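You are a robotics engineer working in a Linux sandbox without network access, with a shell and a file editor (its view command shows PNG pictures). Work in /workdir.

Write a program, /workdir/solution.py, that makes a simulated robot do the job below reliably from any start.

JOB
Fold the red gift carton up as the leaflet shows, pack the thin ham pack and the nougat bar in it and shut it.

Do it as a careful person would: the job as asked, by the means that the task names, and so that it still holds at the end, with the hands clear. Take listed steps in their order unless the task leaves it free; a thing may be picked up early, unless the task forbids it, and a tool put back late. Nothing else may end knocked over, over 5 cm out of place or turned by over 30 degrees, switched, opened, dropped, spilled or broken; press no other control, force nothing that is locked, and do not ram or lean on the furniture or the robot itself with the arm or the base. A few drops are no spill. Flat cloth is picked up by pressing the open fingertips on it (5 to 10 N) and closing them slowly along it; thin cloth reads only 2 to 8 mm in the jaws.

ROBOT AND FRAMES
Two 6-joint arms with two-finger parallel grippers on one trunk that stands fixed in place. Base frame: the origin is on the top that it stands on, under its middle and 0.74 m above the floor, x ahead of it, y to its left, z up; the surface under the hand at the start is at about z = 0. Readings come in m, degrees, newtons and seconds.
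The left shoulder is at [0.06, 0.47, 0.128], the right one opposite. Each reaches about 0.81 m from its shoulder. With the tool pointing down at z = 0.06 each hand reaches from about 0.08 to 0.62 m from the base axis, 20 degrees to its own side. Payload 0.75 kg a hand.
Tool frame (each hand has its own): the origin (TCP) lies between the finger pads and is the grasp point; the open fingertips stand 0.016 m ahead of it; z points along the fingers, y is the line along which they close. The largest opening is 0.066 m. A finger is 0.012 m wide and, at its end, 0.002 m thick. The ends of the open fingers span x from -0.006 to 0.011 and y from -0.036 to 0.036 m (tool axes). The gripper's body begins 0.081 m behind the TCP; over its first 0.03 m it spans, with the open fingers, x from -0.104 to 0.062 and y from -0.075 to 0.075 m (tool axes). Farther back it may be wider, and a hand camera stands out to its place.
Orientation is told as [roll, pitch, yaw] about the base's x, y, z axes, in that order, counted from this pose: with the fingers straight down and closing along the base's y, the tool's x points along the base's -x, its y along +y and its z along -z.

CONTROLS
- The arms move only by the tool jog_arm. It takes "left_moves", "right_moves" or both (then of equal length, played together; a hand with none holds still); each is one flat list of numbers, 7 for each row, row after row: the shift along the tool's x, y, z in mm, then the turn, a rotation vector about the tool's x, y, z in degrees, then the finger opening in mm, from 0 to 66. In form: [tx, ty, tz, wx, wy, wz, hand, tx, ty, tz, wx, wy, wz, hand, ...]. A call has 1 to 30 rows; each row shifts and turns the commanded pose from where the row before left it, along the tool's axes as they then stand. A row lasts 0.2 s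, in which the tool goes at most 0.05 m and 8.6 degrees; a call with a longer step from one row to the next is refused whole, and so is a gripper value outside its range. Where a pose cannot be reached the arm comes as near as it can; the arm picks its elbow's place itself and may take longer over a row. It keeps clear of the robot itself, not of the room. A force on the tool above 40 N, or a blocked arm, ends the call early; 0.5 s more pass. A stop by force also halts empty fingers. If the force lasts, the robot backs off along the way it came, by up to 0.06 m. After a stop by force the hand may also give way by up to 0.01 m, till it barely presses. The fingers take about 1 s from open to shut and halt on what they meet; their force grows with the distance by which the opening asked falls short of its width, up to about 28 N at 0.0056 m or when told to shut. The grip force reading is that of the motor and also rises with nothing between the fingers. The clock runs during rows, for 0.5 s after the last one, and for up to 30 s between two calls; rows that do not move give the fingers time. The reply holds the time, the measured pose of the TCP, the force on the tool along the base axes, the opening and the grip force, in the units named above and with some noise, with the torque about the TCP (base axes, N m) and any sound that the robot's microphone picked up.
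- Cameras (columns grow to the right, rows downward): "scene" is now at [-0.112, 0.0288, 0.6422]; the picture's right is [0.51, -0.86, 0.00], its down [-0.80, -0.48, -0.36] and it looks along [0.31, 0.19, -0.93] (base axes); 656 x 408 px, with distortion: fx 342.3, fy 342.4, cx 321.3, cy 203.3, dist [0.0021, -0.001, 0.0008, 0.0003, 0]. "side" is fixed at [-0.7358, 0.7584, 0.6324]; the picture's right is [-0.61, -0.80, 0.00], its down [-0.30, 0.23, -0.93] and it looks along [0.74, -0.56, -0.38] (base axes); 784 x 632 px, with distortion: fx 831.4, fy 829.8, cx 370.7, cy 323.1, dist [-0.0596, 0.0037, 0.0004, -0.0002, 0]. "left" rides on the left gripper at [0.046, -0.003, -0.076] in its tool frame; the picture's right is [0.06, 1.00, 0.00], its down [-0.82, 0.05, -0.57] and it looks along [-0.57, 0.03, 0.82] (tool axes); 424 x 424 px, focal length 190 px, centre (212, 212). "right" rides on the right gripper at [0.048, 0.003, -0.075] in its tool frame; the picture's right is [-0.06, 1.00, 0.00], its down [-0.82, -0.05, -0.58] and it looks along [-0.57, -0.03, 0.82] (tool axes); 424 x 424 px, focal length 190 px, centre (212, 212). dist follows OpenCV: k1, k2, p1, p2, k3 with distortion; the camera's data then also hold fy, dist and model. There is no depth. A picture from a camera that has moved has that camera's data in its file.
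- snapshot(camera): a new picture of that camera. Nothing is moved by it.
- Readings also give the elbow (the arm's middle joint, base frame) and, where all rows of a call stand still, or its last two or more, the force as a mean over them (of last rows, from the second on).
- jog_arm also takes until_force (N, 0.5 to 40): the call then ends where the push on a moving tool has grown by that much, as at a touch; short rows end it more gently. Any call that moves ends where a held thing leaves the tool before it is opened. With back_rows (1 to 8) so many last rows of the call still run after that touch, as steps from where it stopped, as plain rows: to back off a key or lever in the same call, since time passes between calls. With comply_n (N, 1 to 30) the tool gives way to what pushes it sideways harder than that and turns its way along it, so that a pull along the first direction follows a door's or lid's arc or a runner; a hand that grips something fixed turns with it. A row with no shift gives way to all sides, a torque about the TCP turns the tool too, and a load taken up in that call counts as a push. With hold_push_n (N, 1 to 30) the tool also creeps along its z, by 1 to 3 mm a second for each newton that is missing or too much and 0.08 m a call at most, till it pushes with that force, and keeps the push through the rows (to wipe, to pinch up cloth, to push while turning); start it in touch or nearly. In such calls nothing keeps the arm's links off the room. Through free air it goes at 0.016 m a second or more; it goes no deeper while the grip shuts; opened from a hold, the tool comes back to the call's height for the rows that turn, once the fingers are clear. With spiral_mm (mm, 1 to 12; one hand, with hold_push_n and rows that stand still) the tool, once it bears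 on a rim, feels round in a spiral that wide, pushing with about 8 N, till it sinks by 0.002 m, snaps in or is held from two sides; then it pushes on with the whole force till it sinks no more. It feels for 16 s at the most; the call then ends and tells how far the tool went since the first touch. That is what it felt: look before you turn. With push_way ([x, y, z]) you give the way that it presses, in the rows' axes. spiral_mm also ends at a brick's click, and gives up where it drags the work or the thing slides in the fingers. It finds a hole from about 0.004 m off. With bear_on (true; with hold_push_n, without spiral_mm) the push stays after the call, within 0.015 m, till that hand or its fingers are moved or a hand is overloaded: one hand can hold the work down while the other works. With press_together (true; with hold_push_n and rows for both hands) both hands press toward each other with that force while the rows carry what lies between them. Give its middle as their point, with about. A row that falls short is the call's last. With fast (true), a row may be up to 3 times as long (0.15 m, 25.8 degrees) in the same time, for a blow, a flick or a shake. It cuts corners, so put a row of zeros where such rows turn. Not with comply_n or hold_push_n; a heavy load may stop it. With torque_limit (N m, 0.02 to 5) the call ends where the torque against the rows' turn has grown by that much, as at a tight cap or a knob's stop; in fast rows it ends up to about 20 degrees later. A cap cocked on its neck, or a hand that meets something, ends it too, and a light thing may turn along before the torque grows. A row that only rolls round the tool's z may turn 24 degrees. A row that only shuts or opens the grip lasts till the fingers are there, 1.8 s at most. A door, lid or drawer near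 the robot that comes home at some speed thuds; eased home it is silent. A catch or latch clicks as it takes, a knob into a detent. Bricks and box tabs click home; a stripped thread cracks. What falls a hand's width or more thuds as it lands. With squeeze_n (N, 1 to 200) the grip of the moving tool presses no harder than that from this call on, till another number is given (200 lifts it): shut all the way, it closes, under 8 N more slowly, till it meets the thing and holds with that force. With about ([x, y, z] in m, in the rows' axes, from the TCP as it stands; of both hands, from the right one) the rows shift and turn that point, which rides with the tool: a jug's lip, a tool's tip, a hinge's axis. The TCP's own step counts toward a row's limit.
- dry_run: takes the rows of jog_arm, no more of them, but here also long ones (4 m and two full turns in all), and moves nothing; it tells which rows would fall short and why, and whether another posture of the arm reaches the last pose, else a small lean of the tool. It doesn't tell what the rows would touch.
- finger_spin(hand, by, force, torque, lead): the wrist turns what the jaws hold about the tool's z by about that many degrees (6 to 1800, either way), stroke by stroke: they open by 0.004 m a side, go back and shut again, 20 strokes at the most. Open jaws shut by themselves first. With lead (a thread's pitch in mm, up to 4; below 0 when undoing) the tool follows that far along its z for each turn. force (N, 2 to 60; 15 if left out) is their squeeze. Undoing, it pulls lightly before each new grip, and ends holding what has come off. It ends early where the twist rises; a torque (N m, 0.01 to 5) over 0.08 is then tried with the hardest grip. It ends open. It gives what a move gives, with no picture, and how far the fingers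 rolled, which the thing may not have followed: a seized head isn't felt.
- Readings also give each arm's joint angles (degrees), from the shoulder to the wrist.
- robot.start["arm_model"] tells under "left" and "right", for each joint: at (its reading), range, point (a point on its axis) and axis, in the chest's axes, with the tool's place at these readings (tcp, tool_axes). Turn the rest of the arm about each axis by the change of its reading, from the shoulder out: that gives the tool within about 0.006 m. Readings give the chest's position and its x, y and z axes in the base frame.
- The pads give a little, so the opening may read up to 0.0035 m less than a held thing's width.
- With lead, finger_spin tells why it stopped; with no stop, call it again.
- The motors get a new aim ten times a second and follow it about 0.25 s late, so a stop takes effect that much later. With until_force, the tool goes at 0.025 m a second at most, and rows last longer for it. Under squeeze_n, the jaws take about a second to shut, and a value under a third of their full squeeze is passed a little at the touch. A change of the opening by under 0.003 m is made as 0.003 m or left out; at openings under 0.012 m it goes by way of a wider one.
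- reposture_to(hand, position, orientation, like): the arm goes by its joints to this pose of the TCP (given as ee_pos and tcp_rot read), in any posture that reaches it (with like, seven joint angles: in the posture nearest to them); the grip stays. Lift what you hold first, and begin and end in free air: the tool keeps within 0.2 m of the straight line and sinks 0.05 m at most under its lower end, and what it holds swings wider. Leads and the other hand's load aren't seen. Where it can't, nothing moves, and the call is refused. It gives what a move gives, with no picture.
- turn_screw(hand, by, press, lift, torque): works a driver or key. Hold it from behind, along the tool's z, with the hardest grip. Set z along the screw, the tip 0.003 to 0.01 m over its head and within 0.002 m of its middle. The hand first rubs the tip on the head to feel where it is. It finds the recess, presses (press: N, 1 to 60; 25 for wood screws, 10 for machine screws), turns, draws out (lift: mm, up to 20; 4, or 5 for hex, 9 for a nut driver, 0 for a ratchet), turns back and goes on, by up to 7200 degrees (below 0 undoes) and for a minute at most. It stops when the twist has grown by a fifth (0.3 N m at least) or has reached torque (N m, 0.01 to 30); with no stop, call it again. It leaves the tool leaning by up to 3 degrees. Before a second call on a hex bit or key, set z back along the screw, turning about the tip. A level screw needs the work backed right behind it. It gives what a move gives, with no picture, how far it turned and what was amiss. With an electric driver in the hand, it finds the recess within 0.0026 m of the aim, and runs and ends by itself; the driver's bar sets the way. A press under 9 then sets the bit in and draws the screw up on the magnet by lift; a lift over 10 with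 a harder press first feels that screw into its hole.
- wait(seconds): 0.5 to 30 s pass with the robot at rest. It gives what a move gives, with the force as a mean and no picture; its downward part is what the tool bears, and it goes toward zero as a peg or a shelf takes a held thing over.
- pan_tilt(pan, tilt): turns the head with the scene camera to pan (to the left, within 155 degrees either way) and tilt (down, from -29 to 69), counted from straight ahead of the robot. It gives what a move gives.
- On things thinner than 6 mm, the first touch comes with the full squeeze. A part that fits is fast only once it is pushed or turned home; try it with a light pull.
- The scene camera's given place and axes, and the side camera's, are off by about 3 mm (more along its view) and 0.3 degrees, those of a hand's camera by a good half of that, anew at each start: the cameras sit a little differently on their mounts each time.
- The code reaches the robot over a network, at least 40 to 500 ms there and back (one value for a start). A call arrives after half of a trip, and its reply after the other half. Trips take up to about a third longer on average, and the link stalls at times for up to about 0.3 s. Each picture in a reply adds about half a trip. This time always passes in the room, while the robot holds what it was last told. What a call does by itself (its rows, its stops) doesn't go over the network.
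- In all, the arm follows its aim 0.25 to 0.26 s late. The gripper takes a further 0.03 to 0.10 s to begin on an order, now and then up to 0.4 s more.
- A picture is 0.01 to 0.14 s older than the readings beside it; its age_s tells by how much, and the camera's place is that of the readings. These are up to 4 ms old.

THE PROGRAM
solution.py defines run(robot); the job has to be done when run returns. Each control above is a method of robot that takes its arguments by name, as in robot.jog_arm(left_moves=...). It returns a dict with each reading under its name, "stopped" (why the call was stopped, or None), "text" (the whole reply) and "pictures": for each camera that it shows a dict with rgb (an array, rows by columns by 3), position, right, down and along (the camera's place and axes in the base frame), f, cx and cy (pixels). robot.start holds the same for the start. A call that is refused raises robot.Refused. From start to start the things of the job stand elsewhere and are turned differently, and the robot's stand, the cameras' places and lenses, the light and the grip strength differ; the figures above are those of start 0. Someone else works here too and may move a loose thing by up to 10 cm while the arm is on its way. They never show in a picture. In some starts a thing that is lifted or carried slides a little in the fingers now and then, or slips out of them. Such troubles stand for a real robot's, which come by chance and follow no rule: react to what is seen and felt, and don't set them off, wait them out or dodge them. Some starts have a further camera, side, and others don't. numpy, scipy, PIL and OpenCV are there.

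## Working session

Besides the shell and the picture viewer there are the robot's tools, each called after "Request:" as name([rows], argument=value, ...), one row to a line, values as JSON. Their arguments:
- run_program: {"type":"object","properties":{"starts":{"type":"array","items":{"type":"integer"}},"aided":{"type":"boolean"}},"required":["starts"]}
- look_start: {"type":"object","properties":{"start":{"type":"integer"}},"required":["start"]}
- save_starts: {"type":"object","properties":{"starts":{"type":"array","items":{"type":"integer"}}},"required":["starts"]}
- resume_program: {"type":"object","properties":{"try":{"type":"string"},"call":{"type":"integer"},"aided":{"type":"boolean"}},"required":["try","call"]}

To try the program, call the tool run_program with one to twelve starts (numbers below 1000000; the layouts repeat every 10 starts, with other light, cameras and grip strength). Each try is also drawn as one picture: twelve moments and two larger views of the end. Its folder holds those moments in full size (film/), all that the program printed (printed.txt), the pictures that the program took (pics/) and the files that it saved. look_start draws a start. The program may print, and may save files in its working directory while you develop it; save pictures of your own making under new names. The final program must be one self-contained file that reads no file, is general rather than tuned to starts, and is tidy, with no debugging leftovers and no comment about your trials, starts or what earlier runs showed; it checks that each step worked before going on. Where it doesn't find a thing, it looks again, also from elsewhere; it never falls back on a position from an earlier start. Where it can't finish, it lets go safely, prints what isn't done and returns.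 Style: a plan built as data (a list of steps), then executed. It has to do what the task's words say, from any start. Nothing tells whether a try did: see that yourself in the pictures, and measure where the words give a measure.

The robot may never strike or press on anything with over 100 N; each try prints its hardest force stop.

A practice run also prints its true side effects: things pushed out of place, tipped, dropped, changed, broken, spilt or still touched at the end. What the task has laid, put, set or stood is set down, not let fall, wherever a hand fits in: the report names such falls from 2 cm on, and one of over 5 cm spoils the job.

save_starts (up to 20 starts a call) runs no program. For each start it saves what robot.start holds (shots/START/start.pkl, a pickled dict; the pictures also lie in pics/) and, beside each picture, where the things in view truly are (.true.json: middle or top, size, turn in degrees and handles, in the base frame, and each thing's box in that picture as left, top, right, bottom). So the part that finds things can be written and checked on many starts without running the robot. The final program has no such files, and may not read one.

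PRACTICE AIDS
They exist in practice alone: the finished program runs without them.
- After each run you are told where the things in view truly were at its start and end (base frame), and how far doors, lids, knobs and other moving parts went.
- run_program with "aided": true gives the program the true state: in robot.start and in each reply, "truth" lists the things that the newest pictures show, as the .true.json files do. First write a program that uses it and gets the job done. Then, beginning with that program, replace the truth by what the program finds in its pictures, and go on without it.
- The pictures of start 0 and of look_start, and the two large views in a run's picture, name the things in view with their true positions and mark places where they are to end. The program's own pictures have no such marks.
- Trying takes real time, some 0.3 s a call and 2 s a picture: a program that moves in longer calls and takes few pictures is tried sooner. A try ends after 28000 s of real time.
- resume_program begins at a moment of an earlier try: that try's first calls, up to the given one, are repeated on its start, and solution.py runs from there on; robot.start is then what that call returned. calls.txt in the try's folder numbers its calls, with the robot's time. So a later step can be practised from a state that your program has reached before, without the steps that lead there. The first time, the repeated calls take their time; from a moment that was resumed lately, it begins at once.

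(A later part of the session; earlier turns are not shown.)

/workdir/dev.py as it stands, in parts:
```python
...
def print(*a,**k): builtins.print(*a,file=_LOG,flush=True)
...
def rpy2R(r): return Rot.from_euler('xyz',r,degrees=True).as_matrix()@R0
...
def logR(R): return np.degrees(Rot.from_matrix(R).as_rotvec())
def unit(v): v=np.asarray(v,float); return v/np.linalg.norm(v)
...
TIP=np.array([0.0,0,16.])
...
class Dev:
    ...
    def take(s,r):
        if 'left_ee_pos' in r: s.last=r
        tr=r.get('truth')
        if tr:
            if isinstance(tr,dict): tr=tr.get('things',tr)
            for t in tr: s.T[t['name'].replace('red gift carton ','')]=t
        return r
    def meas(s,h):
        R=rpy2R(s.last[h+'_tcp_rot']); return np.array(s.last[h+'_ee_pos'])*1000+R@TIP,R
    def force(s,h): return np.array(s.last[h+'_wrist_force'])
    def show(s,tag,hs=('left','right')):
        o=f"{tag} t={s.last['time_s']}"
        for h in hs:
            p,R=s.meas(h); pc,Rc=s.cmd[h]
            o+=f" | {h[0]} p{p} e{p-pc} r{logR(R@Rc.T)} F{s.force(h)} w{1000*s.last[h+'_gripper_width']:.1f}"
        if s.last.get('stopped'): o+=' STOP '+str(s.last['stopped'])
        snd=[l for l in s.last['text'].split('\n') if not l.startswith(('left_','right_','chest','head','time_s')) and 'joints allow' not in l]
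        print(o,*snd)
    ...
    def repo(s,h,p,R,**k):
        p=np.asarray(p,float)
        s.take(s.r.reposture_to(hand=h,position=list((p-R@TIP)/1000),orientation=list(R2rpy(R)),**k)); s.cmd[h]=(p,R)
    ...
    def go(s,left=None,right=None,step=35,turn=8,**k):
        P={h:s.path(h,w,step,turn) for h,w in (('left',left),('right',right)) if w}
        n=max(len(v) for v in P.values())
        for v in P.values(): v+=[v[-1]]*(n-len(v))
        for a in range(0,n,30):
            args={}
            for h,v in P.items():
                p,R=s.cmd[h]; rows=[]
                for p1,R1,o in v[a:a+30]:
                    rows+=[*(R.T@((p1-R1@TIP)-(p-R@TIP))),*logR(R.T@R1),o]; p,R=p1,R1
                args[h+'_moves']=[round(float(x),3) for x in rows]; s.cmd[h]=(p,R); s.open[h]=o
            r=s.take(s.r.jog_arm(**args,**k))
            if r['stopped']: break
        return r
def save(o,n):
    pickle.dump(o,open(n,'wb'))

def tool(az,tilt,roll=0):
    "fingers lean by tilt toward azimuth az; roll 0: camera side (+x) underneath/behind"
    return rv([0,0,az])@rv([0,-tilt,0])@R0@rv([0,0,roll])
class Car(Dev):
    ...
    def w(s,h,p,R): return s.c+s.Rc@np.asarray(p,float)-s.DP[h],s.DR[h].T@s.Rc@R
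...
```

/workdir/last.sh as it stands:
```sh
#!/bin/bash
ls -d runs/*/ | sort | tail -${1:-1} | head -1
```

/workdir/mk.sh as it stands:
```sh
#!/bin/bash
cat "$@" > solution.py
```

```bash
cd /workdir
cat > kin.py <<'E'
import numpy as np
from scipy.spatial.transform import Rotation as Rot
def Rx(a): c,s=np.cos(a),np.sin(a); return np.array([[1,0,0],[0,c,-s],[0,s,c]])
def Ry(a): c,s=np.cos(a),np.sin(a); return np.array([[c,0,s],[0,1,0],[-s,0,c]])
def Rz(a): c,s=np.cos(a),np.sin(a); return np.array([[c,-s,0],[s,c,0],[0,0,1]])
SH={'left':np.array([60,470,128.]),'right':np.array([60,-470,128.])}
FL=np.array([[0,0,1.],[0,1,0],[-1,0,0]])
LO=np.radians([-175,-104,2,-175,-105,-175]); HI=np.radians([175,70,178,175,126,175])
def qread(h,j):
    q=np.radians([j[0],j[1],j[3],j[4],j[5],j[6]])
    return q*[-1,1,1,-1,1,-1] if h=='left' else q
def fk(h,q,full=False):
    A=Rz(q[0]); B=A@Ry(q[1]); e=SH[h]+B@[60,0,300]; C=B@Ry(q[2]-np.pi/2); w=e+C@[300,0,0]
    D=C@Rx(q[3]); E=D@Ry(q[4]); F=E@Rx(q[5]); p=w+F[:,0]*199.7; R=F@FL
    if not full: return p,R
    return p,R,np.array([[0,0,1],A[:,1],A[:,1],C[:,0],D[:,1],E[:,0]]),np.array([SH[h],SH[h],e,w,w,w])
def jac(h,q,pt=None):
    p,R,ax,o=fk(h,q,True); pt=p if pt is None else pt
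    return np.vstack([np.cross(ax,pt-o).T/1000,ax.T])
def ik(h,p,R,near=None):
    F=R@FL.T; w=p-F[:,0]*199.7-SH[h]; r=np.hypot(w[0],w[1]); d=np.hypot(r,w[2]); L1=np.hypot(60,300); a0=np.arctan2(60,300)
    c=(d*d-L1*L1-300**2)/(2*L1*300)
    if abs(c)>1: return None
    b=np.arccos(c); q1=np.arctan2(r,w[2])-np.arctan2(300*np.sin(b),L1+300*np.cos(b))-a0; q2=b+a0; q0=np.arctan2(w[1],w[0])
    M=(Rz(q0)@Ry(q1+q2-np.pi/2)).T@F; out=[]
    for s in (1,-1):
        out.append(np.array([q0,q1,q2,np.arctan2(s*M[1,0],-s*M[2,0]),s*np.arccos(np.clip(M[0,0],-1,1)),np.arctan2(s*M[0,1],s*M[0,2])]))
    return out[0] if near is None else min(out,key=lambda q:np.abs(q-near).sum())
E
python3 - <<'E'
from kin import *
import pickle
from dev import rpy2R,logR
for s in (0,5,7):
  st=pickle.load(open(f'/workdir/shots/{s}/start.pkl','rb'))
  for h in ('left','right'):
    q=qread(h,st['arm_model'][h]['at']); p,R=fk(h,q); print(p-np.array(st[h+'_ee_pos'])*1000,logR(R.T@rpy2R(st[h+'_tcp_rot'])),np.degrees(ik(h,p,R)-q))
s=open('/workdir/dev.py').read()
s=s.replace("""            r=s.take(s.r.jog_arm(**args,**k))
            if r['stopped']: break""","""            r=s.take(s.r.jog_arm(**args,**k))
            if 'commanded pose is now the measured' in r['text']:
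                for h in P: s.cmd[h]=s.meas(h)
            s.log.append(({h:s.cmd[h] for h in s.cmd},{a:b for a,b in r.items() if a not in('pictures','truth')}))
            if r['stopped']: break""")
s=s.replace("and 'joints allow' not in l","and 'joints allow' not in l and 'stops so far' not in l")
open('/workdir/dev.py','w').write(s)
E
cat > e3.py <<'E'
def run(robot):
    d=Car(robot); rng=np.random.default_rng(0)
    for i in range(24):
        W={}
        for h,sg in (('left',1),('right',-1)):
            while True:
                p=np.array([rng.uniform(200,380),sg*rng.uniform(90,220),rng.uniform(70,150)]); R=tool(-sg*rng.uniform(30,130),rng.uniform(5,55),rng.uniform(-80,80))
                q=ik(h,p-R@TIP,R)
                if q is not None and (q>LO+.1).all() and (q<HI-.1).all() and q[4]>.4 and q[2]>.6 and (p-200*R[:,2])[0]<430: break
            W[h]=[(p,R,0)]
        d.go(**W)
        d.go(**{h:[(None,None,None,2)] for h in W})
        for k in range(3):
            v={h:unit(rng.normal(size=3)) for h in W}
            for st in (3,3,3,8):
                d.go(**{h:[(d.cmd[h][0]+v[h]*st,)] for h in W})
    save(d.log,'data.pkl')
E
./mk.sh kin.py dev.py e3.py
```

```text
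[ 0.2  0.2 -0.3] [-0.  -0.1 -0. ] [0. 0. 0. 0. 0. 0.]
[ 0.3  0.5 -0.3] [ 0.  -0.   0.1] [ 0.  0. -0.  0.  0.  0.]
[ 0.2 -0.2 -0. ] [ 0. -0. -0.] [ 0.  0. -0. -0.  0. -0.]
[ 0.2  0.5 -0.3] [-0.  -0.1  0.1] [-0.  0. -0. -0.  0. -0.]
[ 0.3 -0.2  0.3] [ 0. -0.  0.] [-0. -0.  0.  0.  0. -0.]
[-0.   0.5 -0.1] [-0.  -0.   0.1] [ 0. -0. -0.  0.  0.  0.]
```

Request:
run_program(starts=[0])

```text
start 0: the program crashed; ended at 0 s after 1 calls; force stops 0; side effects: none; picture: runs/005_start0/film.png
truly, at the start (base frame, m): red gift carton middle [0.316, 0.006, 0.002], turned -80.0 degrees; thin ham pack middle [0.217, 0.285, 0.009], turned -9.0 degrees; red gift carton inside top [0.32, 0.006, 0.003], turned -80.0 degrees; nougat bar middle [0.104, -0.055, 0.008], turned 67.0 degrees; red gift carton right outer wall middle [0.336, -0.105, 0.002], turned to -0.0 degrees (shut 90.0, open 0.0); red gift carton right wall top middle [0.341, -0.135, 0.002], turned to -0.0 degrees (shut 90.0, open 0.0); red gift carton right inner wall middle [0.346, -0.163, 0.002], turned to -0.0 degrees (shut 90.0, open 0.0); red gift carton right back ear middle [0.401, -0.082, 0.002], turned to 0.0 degrees (shut 90.0, open 0.0); red gift carton right front ear middle [0.267, -0.106, 0.002], turned to -0.0 degrees (shut 90.0, open 0.0); red gift carton back wall middle [0.385, 0.018, 0.002], turned to -0.0 degrees (shut 90.0, open 0.0); red gift carton front wall middle [0.247, -0.007, 0.002], turned to 0.0 degrees (shut 90.0, open 0.0); gift box leaflet middle [0.626, 0.24, 0.133], turned -75.0 degrees; red gift carton right lid wing middle [0.469, -0.062, 0.002], turned to 0.0 degrees (shut 90.0, open 0.0); red gift carton lid middle [0.452, 0.03, 0.002], turned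 to -0.0 degrees (shut 90.0, open 0.0); red gift carton left inner wall middle [0.286, 0.174, 0.002], turned to -0.0 degrees (shut 90.0, open 0.0); red gift carton left lid wing middle [0.435, 0.122, 0.002], turned to 0.0 degrees (shut 90.0, open 0.0)
truly, at the end (base frame, m): red gift carton middle [0.316, 0.006, 0.002], turned -80.0 degrees; thin ham pack middle [0.217, 0.285, 0.009], turned -9.0 degrees; red gift carton inside top [0.32, 0.006, 0.003], turned -80.0 degrees; nougat bar middle [0.104, -0.055, 0.008], turned 67.0 degrees; red gift carton right outer wall middle [0.336, -0.105, 0.002], turned to -0.0 degrees (shut 90.0, open 0.0); red gift carton right wall top middle [0.341, -0.135, 0.002], turned to -0.0 degrees (shut 90.0, open 0.0); red gift carton right inner wall middle [0.346, -0.163, 0.002], turned to -0.0 degrees (shut 90.0, open 0.0); red gift carton right back ear middle [0.401, -0.082, 0.002], turned to 0.0 degrees (shut 90.0, open 0.0); red gift carton right front ear middle [0.267, -0.106, 0.002], turned to -0.0 degrees (shut 90.0, open 0.0); red gift carton back wall middle [0.385, 0.018, 0.002], turned to -0.0 degrees (shut 90.0, open 0.0); red gift carton front wall middle [0.247, -0.007, 0.002], turned to 0.0 degrees (shut 90.0, open 0.0); gift box leaflet middle [0.626, 0.24, 0.133], turned -75.0 degrees; red gift carton right lid wing middle [0.469, -0.062, 0.002], turned to 0.0 degrees (shut 90.0, open 0.0); red gift carton lid middle [0.452, 0.03, 0.002], turned to -0.0 degrees (shut 90.0, open 0.0); red gift carton left inner wall middle [0.286, 0.174, 0.002], turned to -0.0 degrees (shut 90.0, open 0.0); red gift carton left lid wing middle [0.435, 0.122, 0.002], turned to 0.0 degrees (shut 90.0, open 0.0)
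truly, parts that move: red gift carton right outer wall turns from 90 (shut) to 0 (open) degrees: -0 at the start, -0 to -0 on the way, -0 at the end; red gift carton right wall top turns from 90 (shut) to 0 (open) degrees: -0 at the start, -0 to -0 on the way, -0 at the end; red gift carton right inner wall turns from 90 (shut) to 0 (open) degrees: -0 at the start, -0 to -0 on the way, -0 at the end; red gift carton right back ear turns from 90 (shut) to 0 (open) degrees: 0 at the start, 0 to 0 on the way, 0 at the end; red gift carton right front ear turns from 90 (shut) to 0 (open) degrees: -0 at the start, -0 to -0 on the way, -0 at the end; red gift carton back wall turns from 90 (shut) to 0 (open) degrees: -0 at the start, -0 to -0 on the way, -0 at the end; red gift carton front wall turns from 90 (shut) to 0 (open) degrees: 0 at the start, 0 to 0 on the way, 0 at the end; red gift carton right lid wing turns from 90 (shut) to 0 (open) degrees: 0 at the start, 0 to 0 on the way, 0 at the end
Traceback (most recent call last):
  File "solution.py", line 163, in run
    d=Car(robot); rng=np.random.default_rng(0)
  File "solution.py", line 133, in __init__
    s.c,s.Rc=s.carton()
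             ~~~~~~~~^^
  File "solution.py", line 89, in carton
    c=s.T['red gift carton']; return np.array([c['centre'][0]*1000,c['centre'][1]*1000,0.]),rv([0,0,c['yaw']])
      ~~~^^^^^^^^^^^^^^^^^^^
KeyError: 'red gift carton'
```

Request:
run_program(starts=[0], aided=true)

```text
start 0: the program ran to its end; ended at 385 s after 336 calls; force stops 3, the hardest at 43 N; side effects: none; picture: runs/006_start0/film.png
truly, at the start (base frame, m): red gift carton middle [0.316, 0.006, 0.002], turned -80.0 degrees; thin ham pack middle [0.217, 0.285, 0.009], turned -9.0 degrees; red gift carton inside top [0.32, 0.006, 0.003], turned -80.0 degrees; nougat bar middle [0.104, -0.055, 0.008], turned 67.0 degrees; red gift carton right outer wall middle [0.336, -0.105, 0.002], turned to -0.0 degrees (shut 90.0, open 0.0); red gift carton right wall top middle [0.341, -0.135, 0.002], turned to -0.0 degrees (shut 90.0, open 0.0); red gift carton right inner wall middle [0.346, -0.163, 0.002], turned to -0.0 degrees (shut 90.0, open 0.0); red gift carton right back ear middle [0.401, -0.082, 0.002], turned to 0.0 degrees (shut 90.0, open 0.0); red gift carton right front ear middle [0.267, -0.106, 0.002], turned to -0.0 degrees (shut 90.0, open 0.0); red gift carton back wall middle [0.385, 0.018, 0.002], turned to -0.0 degrees (shut 90.0, open 0.0); red gift carton front wall middle [0.247, -0.007, 0.002], turned to 0.0 degrees (shut 90.0, open 0.0); gift box leaflet middle [0.626, 0.24, 0.133], turned -75.0 degrees; red gift carton right lid wing middle [0.469, -0.062, 0.002], turned to 0.0 degrees (shut 90.0, open 0.0); red gift carton lid middle [0.452, 0.03, 0.002], turned to -0.0 degrees (shut 90.0, open 0.0); red gift carton left inner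 wall middle [0.286, 0.174, 0.002], turned to -0.0 degrees (shut 90.0, open 0.0); red gift carton left lid wing middle [0.435, 0.122, 0.002], turned to 0.0 degrees (shut 90.0, open 0.0)
truly, at the end (base frame, m): red gift carton middle [0.316, 0.006, 0.002], turned -80.0 degrees; thin ham pack middle [0.217, 0.285, 0.009], turned -9.0 degrees; red gift carton inside top [0.32, 0.006, 0.003], turned -80.0 degrees; nougat bar middle [0.104, -0.055, 0.008], turned 67.0 degrees; red gift carton right inner wall middle [0.346, -0.163, 0.002], turned to -0.0 degrees (shut 90.0, open 0.0); red gift carton right wall top middle [0.341, -0.135, 0.002], turned to -0.0 degrees (shut 90.0, open 0.0); red gift carton right front ear middle [0.267, -0.106, 0.002], turned to -0.0 degrees (shut 90.0, open 0.0); red gift carton left back ear middle [0.365, 0.117, 0.002], turned to 0.0 degrees (shut 90.0, open 0.0); red gift carton right outer wall middle [0.336, -0.105, 0.002], turned to -0.0 degrees (shut 90.0, open 0.0); red gift carton left wall top middle [0.291, 0.146, 0.002], turned to -0.0 degrees (shut 90.0, open 0.0); red gift carton left inner wall middle [0.286, 0.174, 0.002], turned to -0.0 degrees (shut 90.0, open 0.0); red gift carton left outer wall middle [0.296, 0.116, 0.002], turned to -0.0 degrees (shut 90.0, open 0.0); red gift carton left lid wing middle [0.435, 0.122, 0.002], turned to 0.0 degrees (shut 90.0, open 0.0); red gift carton left front ear middle [0.231, 0.093, 0.002], turned to -0.0 degrees (shut 90.0, open 0.0); red gift carton right back ear middle [0.401, -0.082, 0.002], turned to 0.0 degrees (shut 90.0, open 0.0); red gift carton back wall middle [0.385, 0.018, 0.002], turned to -0.0 degrees (shut 90.0, open 0.0)
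truly, parts that move: red gift carton right outer wall turns from 90 (shut) to 0 (open) degrees: -0 at the start, -0 to -0 on the way, -0 at the end; red gift carton right wall top turns from 90 (shut) to 0 (open) degrees: -0 at the start, -0 to -0 on the way, -0 at the end; red gift carton right inner wall turns from 90 (shut) to 0 (open) degrees: -0 at the start, -0 to -0 on the way, -0 at the end; red gift carton right back ear turns from 90 (shut) to 0 (open) degrees: 0 at the start, 0 to 0 on the way, 0 at the end; red gift carton right front ear turns from 90 (shut) to 0 (open) degrees: -0 at the start, -0 to -0 on the way, -0 at the end; red gift carton back wall turns from 90 (shut) to 0 (open) degrees: -0 at the start, -0 to -0 on the way, -0 at the end; red gift carton front wall turns from 90 (shut) to 0 (open) degrees: 0 at the start, 0 to 0 on the way, 0 at the end; red gift carton right lid wing turns from 90 (shut) to 0 (open) degrees: 0 at the start, 0 to 0 on the way, 0 at the end
```

```bash
cd /workdir; cat > id1.py <<'E'
from kin import *
import pickle,sys
from dev import rpy2R,TIP
import matplotlib; matplotlib.use('Agg'); import matplotlib.pyplot as plt
E
python3 -c "import matplotlib; print(matplotlib.__version__)"; python3 - <<'E'
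from kin import *
import pickle,subprocess
from dev import rpy2R,TIP
R=subprocess.getoutput('./last.sh'); L=pickle.load(open(R+'data.pkl','rb')); print(len(L))
for h in ('left',):
    prev=None
    for c,r in L[14:58]:
        q=qread(h,r[h+'_joint angles']); p,Rm=c[h]; qc=ik(h,p-Rm@TIP,Rm,q)
        tau=jac(h,q).T@np.r_[r[h+'_wrist_force'],r[h+'_wrist_torque']]
        if prev is not None: print(' '.join(f'{x:6.1f}' for x in np.degrees(qc-prev)),'|',' '.join(f'{x:5.2f}' for x in np.degrees(q-qc)),'|',' '.join(f'{x:5.2f}' for x in tau))
        prev=qc
E
```

```text
336
   0.0    0.0    0.0    0.0    0.0    0.0 | -15.68 -6.42 14.70 45.51 -31.06 -28.08 | -0.23  0.34  0.05 -0.06 -0.10 -0.02
   0.4    0.1   -0.3    0.1    0.4    0.3 | -16.01 -6.86 14.80 44.75 -30.82 -27.53 | -0.24  0.85  0.32 -0.05 -0.04  0.00
   0.4    0.1   -0.3    0.1    0.4    0.2 | -15.94 -7.20 14.92 43.89 -30.87 -26.58 |  0.17  1.07  0.90  0.01  0.23 -0.00
   0.4    0.1   -0.3    0.1    0.4    0.2 | -16.06 -7.55 15.13 43.23 -30.93 -26.02 | -0.25  1.15  1.30 -0.13  0.41 -0.06
   1.1    0.4   -0.9    0.2    1.0    0.6 | -15.98 -8.06 15.00 41.16 -30.88 -23.86 | -0.23  0.79  0.65 -0.09  0.16 -0.04
   0.4    0.1   -0.3    0.1    0.3    0.3 | -15.92 -8.57 15.07 40.31 -30.73 -22.93 |  0.16  0.90  0.92 -0.03  0.29 -0.04
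   0.4    0.1   -0.3    0.1    0.3    0.3 | -15.95 -9.09 15.34 39.65 -30.68 -22.29 | -0.22  0.94  0.47 -0.06  0.03 -0.03
   0.4    0.1   -0.3    0.1    0.3    0.3 | -15.88 -9.42 15.52 38.80 -30.62 -21.45 | -0.31  1.28  0.85 -0.08  0.16 -0.02
   1.1    0.3   -0.8    0.2    0.9    0.7 | -15.71 -10.27 15.59 37.04 -30.35 -19.53 | -0.12  0.66  0.56 -0.05  0.13 -0.02
  -0.1   -0.5    0.6   -0.0   -0.1   -0.1 | -15.60 -10.03 15.03 37.25 -30.27 -19.65 |  0.06  0.51  0.13  0.06  0.00  0.05
  -0.1   -0.5    0.6   -0.0   -0.1   -0.1 | -15.48 -9.99 14.67 37.56 -30.39 -19.86 |  0.01 -0.06 -0.93  0.04 -0.45  0.03
  -0.1   -0.5    0.6   -0.0   -0.1   -0.1 | -15.56 -9.65 14.61 37.96 -30.62 -20.36 |  0.25 -0.09 -1.17  0.10 -0.55  0.04
  -0.3   -1.4    1.5    0.0   -0.2   -0.3 | -15.82 -9.30 14.76 38.76 -30.93 -21.48 |  0.09 -0.01 -1.28  0.04 -0.63  0.00
 -19.9   -1.7    1.4   20.5   -8.8   13.7 |  0.26 -7.46 13.81 28.63 -22.56 -40.88 | -0.17 -0.73 -0.46 -0.00 -0.08  0.01
   0.0    0.0    0.0    0.0    0.0    0.0 |  0.26 -7.36 13.91 28.23 -22.66 -40.18 | -0.31 -0.59 -0.53 -0.03 -0.20  0.01
   0.1    0.0   -0.6    0.1    0.6   -0.1 |  0.16 -7.39 14.50 28.02 -22.82 -39.98 | -0.04 -0.01 -0.02 -0.04 -0.05 -0.03
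   0.1    0.0   -0.6    0.1    0.6   -0.1 |  0.07 -7.42 15.09 27.31 -22.88 -39.10 |  0.30  0.78  1.36 -0.01  0.53 -0.03
   0.1    0.0   -0.6    0.1    0.6   -0.1 | -0.03 -7.47 15.48 27.11 -22.93 -38.91 | -0.20  0.55  0.83 -0.06  0.26  0.01
   0.3    0.1   -1.6    0.3    1.5   -0.2 | -0.28 -7.90 16.09 25.76 -22.91 -37.39 |  0.09  0.70  0.23  0.03 -0.04  0.01
   0.3   -0.4    0.5   -0.1   -0.0    0.4 | -0.58 -7.98 15.59 25.87 -22.91 -37.76 | -0.43  0.78  0.23 -0.13 -0.12 -0.04
   0.3   -0.4    0.5   -0.1    0.0    0.4 | -0.59 -8.06 15.40 25.79 -23.01 -37.63 | -0.54  0.11 -0.98 -0.08 -0.54 -0.01
   0.3   -0.4    0.5   -0.1    0.0    0.4 | -0.69 -8.15 15.42 25.70 -23.02 -37.71 | -0.63 -0.02 -1.08 -0.11 -0.58 -0.02
   0.8   -1.1    1.3   -0.3    0.0    1.0 | -0.84 -8.34 15.55 25.20 -23.27 -37.43 | -0.58 -0.18 -1.17 -0.13 -0.57 -0.03
  -0.2   -0.5    0.4    0.1    0.0   -0.3 | -0.64 -8.11 15.51 25.62 -23.31 -37.78 |  0.10  0.23 -0.99  0.08 -0.55  0.02
  -0.2   -0.5    0.4    0.1    0.0   -0.3 | -0.75 -7.98 15.38 26.13 -23.36 -38.32 |  0.29  0.21 -0.73  0.08 -0.40 -0.00
  -0.2   -0.5    0.4    0.1    0.1   -0.3 | -0.85 -7.95 15.36 26.35 -23.42 -38.55 |  0.02  0.15 -0.86  0.09 -0.51  0.04
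  -0.5   -1.4    1.1    0.2    0.2   -0.7 | -1.70 -7.64 15.26 27.51 -23.18 -40.32 |  0.00  0.03 -0.83  0.06 -0.46  0.03
  -1.6  -12.1    1.8    2.8   22.2   79.4 | -9.03 -8.72 16.69 17.64 -24.20 -37.55 |  0.31  0.19 -0.47  0.10 -0.44 -0.05
   0.0    0.0    0.0    0.0    0.0    0.0 | -9.03 -8.72 16.79 17.64 -24.20 -37.55 | -0.02  0.05 -0.73 -0.04 -0.51 -0.05
  -0.4   -0.4    0.5    0.0   -0.2   -0.4 | -9.83 -8.36 16.39 18.33 -24.08 -38.08 |  0.06  0.04 -1.12  0.17 -0.68  0.07
  -0.4   -0.4    0.5    0.0   -0.2   -0.4 | -9.91 -8.01 16.10 18.61 -24.06 -38.40 |  0.34 -0.22 -0.78  0.21 -0.32  0.01
  -0.4   -0.4    0.5    0.0   -0.2   -0.4 | -10.39 -7.65 16.01 19.00 -24.04 -39.21 |  0.40  0.11 -0.72  0.26 -0.45  0.02
  -1.1   -0.9    1.3    0.0   -0.6   -1.1 | -10.85 -6.73 15.43 19.75 -24.26 -40.35 |  0.47 -0.28 -1.07  0.33 -0.44  0.04
   0.1    0.2   -0.7    0.0    0.5   -0.1 | -10.90 -6.93 16.21 19.82 -24.53 -40.30 |  0.03  0.27  0.01  0.02 -0.16 -0.01
   0.1    0.2   -0.7    0.0    0.5   -0.1 | -10.95 -7.14 16.59 19.69 -24.20 -40.24 |  0.28  0.33  0.61  0.12  0.23 -0.01
   0.1    0.2   -0.7    0.0    0.5   -0.1 | -11.01 -7.36 16.77 19.46 -24.07 -39.99 | -0.18  0.67  0.63 -0.18  0.02 -0.05
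   0.1    0.6   -1.8    0.1    1.3   -0.1 | -10.94 -8.05 17.02 18.99 -23.72 -38.85 |  0.05  0.45  0.50 -0.02  0.04 -0.04
   0.6   -0.1    0.1   -0.0    0.2    0.6 | -11.03 -8.42 16.83 18.82 -23.79 -38.83 |  0.02  0.35  0.04  0.01 -0.21 -0.04
   0.6   -0.1    0.1   -0.0    0.2    0.6 | -11.03 -8.80 16.85 18.56 -23.95 -38.71 | -0.21 -0.04 -0.72 -0.14 -0.44 -0.08
   0.6   -0.1    0.1   -0.0    0.2    0.6 | -11.22 -9.08 16.97 18.39 -24.02 -38.79 | -0.36 -0.17 -0.96 -0.18 -0.57 -0.03
   1.6   -0.3    0.2   -0.1    0.4    1.6 | -11.52 -9.99 17.80 17.87 -24.36 -38.65 | -0.11 -0.22 -1.06 -0.05 -0.59 -0.05
   0.7    0.7   20.5  -44.7  -46.2  -63.5 | -5.23 -5.69 10.26 -5.04 -25.44 15.68 |  0.44 -0.28 -0.46  0.05 -0.29  0.05
   0.0    0.0    0.0    0.0    0.0    0.0 | -5.23 -5.59 10.26 -5.44 -25.64 15.88 |  0.21 -0.08 -0.24  0.01 -0.11  0.02Traceback (most recent call last):
  File "<string>", line 1, in <module>
    import matplotlib; print(matplotlib.__version__)
    ^^^^^^^^^^^^^^^^^
ModuleNotFoundError: No module named 'matplotlib'
```

```bash
cd /workdir; python3 - <<'E'
from kin import *
import pickle,subprocess
from dev import rpy2R,TIP
R=subprocess.getoutput('./last.sh'); L=pickle.load(open(R+'data.pkl','rb')); seen=set()
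import re
for i,(c,r) in enumerate(L):
    t=[l for l in r['text'].split('\n') if not l.startswith(('left_','right_','chest','head','time_s','stops so')) and 'joints allow' not in l]
    if t:
        k=re.sub(r'[\d.\-]+','',str(t))
        print(i,t if k not in seen else '"',r['left_ee_pos'],r['right_ee_pos']); seen.add(k)
print(L[0][1].keys())
E
```

```text
14 ['right hand out of reach, approached as far as the arm can: row 3 (row 3: joint 6 at its end (1 is at the shoulder); short by 0.002 m and 4.0 degrees)'] [0.3137, 0.1507, 0.0688] [0.2982, -0.2172, 0.1303]
28 " [0.3159, 0.1616, 0.092] [0.2944, -0.2371, 0.1397]
34 " [0.3137, 0.1624, 0.0982] [0.3031, -0.2433, 0.1483]
37 " [0.3117, 0.175, 0.1005] [0.3073, -0.2414, 0.1499]
56 ["left hand out of reach, approached as far as the arm can: row 12 (row 12: the arm can't take that pose from this posture; short by 0.005 m and 6.0 degrees)"] [0.245, 0.1713, 0.1195] [0.286, -0.2964, 0.0714]
70 ["right hand out of reach, approached as far as the arm can: row 3 (row 3: the arm can't take that pose from this posture; short by 0.027 m and 5.0 degrees)"] [0.3061, 0.1588, 0.136] [0.2587, -0.2744, 0.0526]
79 " [0.2964, 0.1761, 0.1325] [0.2473, -0.2838, 0.0471]
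84 " [0.2964, 0.1708, 0.1204] [0.2395, -0.2708, 0.0494]
154 ['stopped in row 9 (right hand): the force on the tool passed its limit at 42 N (the readings are from after the stop); the commanded pose is now the measured one'] [0.2512, 0.2347, 0.071] [0.2597, -0.3102, 0.0568]
168 " [0.3381, 0.2108, 0.1059] [0.3422, -0.224, 0.1174]
182 " [0.3241, 0.2074, 0.1196] [0.3327, -0.2316, 0.1123]
210 " [0.3476, 0.2151, 0.1123] [0.3219, -0.3066, 0.1039]
214 " [0.3434, 0.2168, 0.1192] [0.3229, -0.3056, 0.1063]
220 " [0.3241, 0.2145, 0.1379] [0.3397, -0.3084, 0.1139]
223 " [0.3159, 0.2197, 0.1472] [0.34, -0.3083, 0.1148]
224 " [0.364, 0.2628, 0.1128] [0.3658, -0.3168, 0.0141]
229 " [0.3728, 0.2722, 0.1074] [0.3681, -0.3159, 0.0147]
294 " [0.319, 0.1246, 0.1294] [0.3538, -0.1203, 0.1062]
308 " [0.3541, 0.1265, 0.1149] [0.3564, -0.1097, 0.1214]
dict_keys(['stopped', 'text', 'time_s', 'left_ee_pos', 'left_tcp_rot', 'left_wrist_force', 'left_wrist_torque', 'left_gripper_width', 'left_gripper_force', 'left_joint angles', 'left_elbow', 'right_ee_pos', 'right_tcp_rot', 'right_wrist_force', 'right_wrist_torque', 'right_gripper_width', 'right_gripper_force', 'right_joint angles', 'right_elbow', "left joints allow a turn about the tool's z of", "right joints allow a turn about the tool's z of", 'chest position', 'chest axes', 'head pan, tilt'])
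```

```bash
cd /workdir
cat > e3.py <<'E'
def run(robot):
    d=Car(robot); rng=np.random.default_rng(0)
    print(robot.dry_run(left_moves=[0,0,0,0,0,0,66])['text'])
    d.go(left=[(None,None,0)],right=[(None,None,0)])
    for i in range(14):
        W={}
        for h,sg in (('left',1),('right',-1)):
            while True:
                p=np.array([rng.uniform(220,380),sg*rng.uniform(120,200),rng.uniform(60,130)]); R=tool(-sg*rng.uniform(40,120),rng.uniform(10,50),rng.uniform(-90,90))
                q=ik(h,p-R@TIP,R)
                if q is not None and (q>LO+.3).all() and (q<HI-.3).all() and q[4]>.5 and q[2]>.7 and (p-200*R[:,2])[0]<400: break
            try:
                qq=np.degrees(q*([-1,1,1,-1,1,-1] if h=='left' else 1))
                d.repo(h,p,R,like=[float(x) for x in np.insert(qq,2,0)]); W[h]=1
            except robot.Refused as e: print(i,h,e)
        if not W: continue
        d.go(**{h:[(None,None,None,2)] for h in W})
        for k in range(3):
            v={h:unit(rng.normal(size=3)) for h in W}
            for st in (3,3,3,8):
                d.go(**{h:[(d.cmd[h][0]+v[h]*st,)] for h in W})
    save(d.log,'data.pkl')
E
./mk.sh kin.py dev.py e3.py
```

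```text
(no output)
```

Request:
run_program(starts=[0], aided=true)

```text
start 0: the program ran to its end; ended at 240 s after 212 calls; force stops 0; side effects: none; picture: runs/007_start0/film.png
truly, at the start (base frame, m): red gift carton middle [0.316, 0.006, 0.002], turned -80.0 degrees; thin ham pack middle [0.217, 0.285, 0.009], turned -9.0 degrees; red gift carton inside top [0.32, 0.006, 0.003], turned -80.0 degrees; nougat bar middle [0.104, -0.055, 0.008], turned 67.0 degrees; red gift carton right outer wall middle [0.336, -0.105, 0.002], turned to -0.0 degrees (shut 90.0, open 0.0); red gift carton right wall top middle [0.341, -0.135, 0.002], turned to -0.0 degrees (shut 90.0, open 0.0); red gift carton right inner wall middle [0.346, -0.163, 0.002], turned to -0.0 degrees (shut 90.0, open 0.0); red gift carton right back ear middle [0.401, -0.082, 0.002], turned to 0.0 degrees (shut 90.0, open 0.0); red gift carton right front ear middle [0.267, -0.106, 0.002], turned to -0.0 degrees (shut 90.0, open 0.0); red gift carton back wall middle [0.385, 0.018, 0.002], turned to -0.0 degrees (shut 90.0, open 0.0); red gift carton front wall middle [0.247, -0.007, 0.002], turned to 0.0 degrees (shut 90.0, open 0.0); gift box leaflet middle [0.626, 0.24, 0.133], turned -75.0 degrees; red gift carton right lid wing middle [0.469, -0.062, 0.002], turned to 0.0 degrees (shut 90.0, open 0.0); red gift carton lid middle [0.452, 0.03, 0.002], turned to -0.0 degrees (shut 90.0, open 0.0); red gift carton left inner wall middle [0.286, 0.174, 0.002], turned to -0.0 degrees (shut 90.0, open 0.0); red gift carton left lid wing middle [0.435, 0.122, 0.002], turned to 0.0 degrees (shut 90.0, open 0.0)
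truly, at the end (base frame, m): red gift carton middle [0.316, 0.006, 0.002], turned -80.0 degrees; thin ham pack middle [0.217, 0.285, 0.009], turned -9.0 degrees; red gift carton inside top [0.32, 0.006, 0.003], turned -80.0 degrees; nougat bar middle [0.104, -0.055, 0.008], turned 67.0 degrees; red gift carton left back ear middle [0.365, 0.117, 0.002], turned to 0.0 degrees (shut 90.0, open 0.0); red gift carton left outer wall middle [0.296, 0.116, 0.002], turned to -0.0 degrees (shut 90.0, open 0.0); red gift carton left wall top middle [0.291, 0.146, 0.002], turned to -0.0 degrees (shut 90.0, open 0.0); red gift carton right inner wall middle [0.346, -0.163, 0.002], turned to -0.0 degrees (shut 90.0, open 0.0); red gift carton right wall top middle [0.341, -0.135, 0.002], turned to -0.0 degrees (shut 90.0, open 0.0); red gift carton left inner wall middle [0.286, 0.174, 0.002], turned to -0.0 degrees (shut 90.0, open 0.0); red gift carton right outer wall middle [0.336, -0.105, 0.002], turned to -0.0 degrees (shut 90.0, open 0.0); red gift carton left lid wing middle [0.435, 0.122, 0.002], turned to 0.0 degrees (shut 90.0, open 0.0); red gift carton right front ear middle [0.267, -0.106, 0.002], turned to -0.0 degrees (shut 90.0, open 0.0); red gift carton left front ear middle [0.231, 0.093, 0.002], turned to -0.0 degrees (shut 90.0, open 0.0); red gift carton back wall middle [0.385, 0.018, 0.002], turned to -0.0 degrees (shut 90.0, open 0.0); red gift carton right back ear middle [0.401, -0.082, 0.002], turned to 0.0 degrees (shut 90.0, open 0.0)
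truly, parts that move: red gift carton right outer wall turns from 90 (shut) to 0 (open) degrees: -0 at the start, -0 to -0 on the way, -0 at the end; red gift carton right wall top turns from 90 (shut) to 0 (open) degrees: -0 at the start, -0 to -0 on the way, -0 at the end; red gift carton right inner wall turns from 90 (shut) to 0 (open) degrees: -0 at the start, -0 to -0 on the way, -0 at the end; red gift carton right back ear turns from 90 (shut) to 0 (open) degrees: 0 at the start, 0 to 0 on the way, 0 at the end; red gift carton right front ear turns from 90 (shut) to 0 (open) degrees: -0 at the start, -0 to -0 on the way, -0 at the end; red gift carton back wall turns from 90 (shut) to 0 (open) degrees: -0 at the start, -0 to -0 on the way, -0 at the end; red gift carton front wall turns from 90 (shut) to 0 (open) degrees: 0 at the start, 0 to 0 on the way, 0 at the end; red gift carton right lid wing turns from 90 (shut) to 0 (open) degrees: 0 at the start, 0 to 0 on the way, 0 at the end
```

```bash
cd /workdir; cat $(./last.sh)log.txt; cat > id1.py <<'E'
from kin import *
import pickle,subprocess
from dev import rpy2R,TIP
R=subprocess.getoutput('./last.sh'); L=pickle.load(open(R+'data.pkl','rb')); print(len(L))
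for h in ('left',):
    prev=None
    for c,r in L[14:41]:
        q=qread(h,r[h+'_joint angles']); p,Rm=c[h]; qc=ik(h,p-Rm@TIP,Rm,q)
        tau=jac(h,q).T@np.r_[r[h+'_wrist_force'],r[h+'_wrist_torque']]
        if prev is not None: print(' '.join(f'{x:5.1f}' for x in np.degrees(qc-prev)),'|',' '.join(f'{x:4.1f}' for x in np.degrees(q-qc)),'|',' '.join(f'{x:5.2f}' for x in tau))
        prev=qc
E
python3 id1.py
```

```text
every row is in reach
183
  0.5  -0.1  -0.1  -0.0   0.3   0.4 | -0.1  1.2  0.9 -0.2 -0.0  0.0 | -0.26  0.67  0.82  0.04  0.23 -0.01
  0.5  -0.1  -0.1  -0.0   0.3   0.4 | -0.3  1.3  1.0 -0.1  0.1 -0.3 | -0.05  0.77  0.63  0.02  0.05 -0.07
  0.5  -0.1  -0.1  -0.0   0.3   0.4 | -0.3  1.2  0.9 -0.1  0.1 -0.4 |  0.07  1.00  0.90  0.06  0.10 -0.09
  1.2  -0.1  -0.3  -0.1   0.8   1.1 | -0.2  1.3  1.0  0.0 -0.1 -0.2 | -0.05  1.01  0.92  0.12  0.14 -0.01
  0.1   0.1  -0.6   0.1   0.5  -0.1 | -0.3  1.2  0.7 -0.1 -0.0 -0.0 | -0.31  0.65  1.02  0.02  0.38  0.00
  0.1   0.1  -0.6   0.1   0.5  -0.1 | -0.3  1.2  1.1 -0.2 -0.1  0.1 |  0.04  0.62  0.77  0.11  0.19 -0.04
  0.1   0.1  -0.6   0.1   0.5  -0.1 | -0.2  1.1  1.1 -0.2 -0.1  0.2 | -0.29  0.82  1.10  0.01  0.31  0.00
  0.2   0.3  -1.7   0.3   1.4  -0.4 | -0.1  0.7  1.2 -0.3 -0.2  0.6 | -0.25  0.22  0.70 -0.01  0.35  0.03
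  0.3  -0.4   0.4  -0.1   0.0   0.4 | -0.0  1.1  0.7 -0.2 -0.0  0.2 |  0.05  0.41 -0.15  0.02 -0.32  0.00
  0.3  -0.4   0.4  -0.1   0.1   0.4 | -0.3  1.4  0.3 -0.1 -0.1 -0.1 |  0.12 -0.32 -1.41 -0.19 -0.76 -0.05
  0.3  -0.4   0.4  -0.1   0.1   0.4 | -0.2  1.5  0.0 -0.1 -0.0 -0.1 | -0.04  0.25 -0.71 -0.19 -0.61 -0.07
  0.9  -1.0   1.1  -0.2   0.2   1.0 | -0.3  1.5 -0.0  0.1  0.0 -0.2 |  0.23 -0.13 -1.46 -0.13 -0.94 -0.02
 -5.9 -11.4   9.1   3.0   5.3 170.3 |  0.3  0.9  0.1  0.1 -0.0 -0.1 |  0.23 -0.18 -0.54 -0.04 -0.30 -0.06
 -0.4  -0.4   0.5   0.0  -0.3  -0.3 |  0.4  1.1 -0.0  0.1  0.2  0.1 |  0.09 -0.17 -1.31 -0.12 -0.69  0.03
 -0.4  -0.4   0.5   0.0  -0.3  -0.3 |  0.5  1.0 -0.1  0.0  0.4  0.4 |  0.27 -0.35 -1.10  0.01 -0.52  0.02
 -0.4  -0.4   0.5   0.0  -0.3  -0.3 |  0.3  1.1 -0.1  0.0  0.2  0.3 |  0.67 -0.02 -1.02  0.26 -0.63  0.05
 -1.0  -0.9   1.4   0.0  -0.7  -0.9 |  0.4  1.3 -0.2 -0.0  0.2  0.4 |  0.06  0.14 -0.72 -0.03 -0.50  0.06
  0.0   0.2  -0.7   0.1   0.5  -0.1 |  0.2  1.0  0.5  0.0 -0.2  0.2 |  0.04  0.06 -0.33 -0.02 -0.28  0.04
  0.0   0.2  -0.7   0.1   0.5  -0.1 |  0.2  0.9  1.0 -0.0 -0.2  0.3 |  0.23  0.26  0.53  0.23  0.08  0.04
  0.0   0.2  -0.7   0.1   0.5  -0.1 |  0.1  0.7  1.0 -0.0 -0.1  0.1 | -0.17  0.39  0.82  0.04  0.27  0.03
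  0.1   0.5  -1.8   0.1   1.3  -0.3 |  0.1  0.2  1.2 -0.1 -0.1  0.2 |  0.34  0.19  0.79  0.32  0.33  0.05
  0.6  -0.1   0.1  -0.1   0.2   0.6 | -0.4  0.3  0.8 -0.0 -0.0 -0.4 | -0.35  0.11  1.01 -0.12  0.55 -0.06
  0.6  -0.1   0.1  -0.1   0.2   0.6 | -0.3  0.4  0.8  0.1  0.1 -0.3 | -0.38  0.31  1.01 -0.05  0.44 -0.02
  0.6  -0.1   0.1  -0.1   0.2   0.6 | -0.5  0.5  0.7  0.1  0.0 -0.5 | -0.25  0.28  1.01 -0.02  0.47 -0.05
  1.6  -0.2   0.1  -0.1   0.5   1.5 | -0.3  0.7  0.6  0.2 -0.1 -0.3 | -0.25  0.25  0.31 -0.11  0.10 -0.04
  1.3  -0.5  19.0 -38.3 -38.0 -68.0 | -0.4  1.0  0.0  0.5  0.1 -0.1 | -0.13 -0.02 -0.46 -0.09 -0.09  0.01
```

```bash
cd /workdir; cat > id1.py <<'E'
from kin import *
import pickle,subprocess
from dev import rpy2R,TIP
np.set_printoptions(precision=3,suppress=True)
L=pickle.load(open('runs/007_start0/data.pkl','rb'))
def grav(h,q):
    p,R,ax,o=fk(h,q,True); g=np.array([0,0,-1.]); e,w=o[2],o[3]
    G=np.zeros((6,4))
    for k,(pt,n) in enumerate(((e,2),(w,3),(w+R[:,2]*100,6),(None,6))):
        if pt is None: G[:n,k]=[ax[j]@np.cross(-R[:,0]*0.1,g) for j in range(n)]
        else: G[:n,k]=[ax[j]@np.cross(pt-o[j],g)/1000 for j in range(n)]
    return G
for h in ('left','right'):
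    E=[];T=[];G=[];S=[];F=[];prev=None;Js=[]
    for c,r in L[1:]:
        q=qread(h,r[h+'_joint angles']); p,Rm=c[h]; qc=ik(h,p-Rm@TIP,Rm,q); q=ik(h,np.array(r[h+'_ee_pos'])*1000,rpy2R(r[h+'_tcp_rot']),q)
        E.append(np.degrees(q-qc)); W=np.r_[r[h+'_wrist_force'],r[h+'_wrist_torque']]; T.append(jac(h,q).T@W); G.append(grav(h,q))
        S.append(np.zeros(6) if prev is None else np.degrees(q-prev)); prev=q; F.append(W); Js.append(jac(h,q))
    E,T,G,S,F=map(np.array,(E,T,G,S,F))
    for j in range(6):
        m=np.abs(S[:,j])>0.3
        A=np.c_[G[m,j],np.sign(S[m,j]),np.ones(m.sum())]; x=np.linalg.lstsq(A,E[m,j],rcond=1e-3)[0]
        B=np.c_[G[:,j],T[:,j],np.ones(len(T))]; y=np.linalg.lstsq(B,E[:,j],rcond=1e-3)[0]
        print(h,j,m.sum(),x,'res',np.std(A@x-E[m,j]).round(3),'| vs tau',y,np.std(B@y-E[:,j]).round(3))
E
python3 id1.py
```

```text
left 0 85 [ 0.     0.     0.     0.    -0.367  0.021] res 0.135 | vs tau [0.    0.    0.    0.    0.573 0.026] 0.31
left 1 81 [ 3.69   0.284 -0.975  0.441 -0.483  0.779] res 0.149 | vs tau [ 2.094  3.172 -1.75  -0.774  0.162  0.278] 0.427
left 2 76 [ 0.     1.837  2.378  0.235 -0.455 -0.643] res 0.145 | vs tau [ 0.     5.047  2.39   0.45   0.43  -1.529] 0.187
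left 3 63 [ 0.     0.    11.495  1.151 -0.092 -0.201] res 0.182 | vs tau [ 0.     0.    12.061  0.549 -0.053 -0.25 ] 0.186
left 4 85 [ 0.    -0.     2.989 -0.308 -0.052  0.055] res 0.161 | vs tau [ 0.    -0.     2.437 -0.19   0.011  0.039] 0.172
left 5 93 [ 0.    -0.    -0.    -2.736 -0.331  0.066] res 0.261 | vs tau [ 0.     0.     0.    -3.446  6.301  0.027] 0.269
right 0 76 [ 0.    -0.     0.     0.    -0.358 -0.016] res 0.136 | vs tau [ 0.    -0.     0.     0.     0.514 -0.024] 0.31
right 1 78 [-1.025  2.303  0.743  0.304 -0.554 -0.242] res 0.124 | vs tau [  5.605 -12.106   6.157   3.827   0.151   1.889] 0.415
right 2 106 [ 0.    -1.343 -1.037  0.806 -0.524  1.136] res 0.168 | vs tau [ 0.    -1.259 -1.56   2.18   0.493  1.144] 0.215
right 3 40 [ 0.     0.     4.2    0.071 -0.186 -0.034] res 0.176 | vs tau [ 0.    -0.     5.231  0.884 -0.332  0.016] 0.225
right 4 107 [ 0.    -0.     5.314 -0.31  -0.119 -0.019] res 0.133 | vs tau [ 0.    -0.     8.689 -1.532 -0.128  0.052] 0.168
right 5 94 [ 0.     0.    -0.    -4.088 -0.325 -0.027] res 0.235 | vs tau [ 0.    -0.    -0.    -5.731  5.489  0.045] 0.314
```

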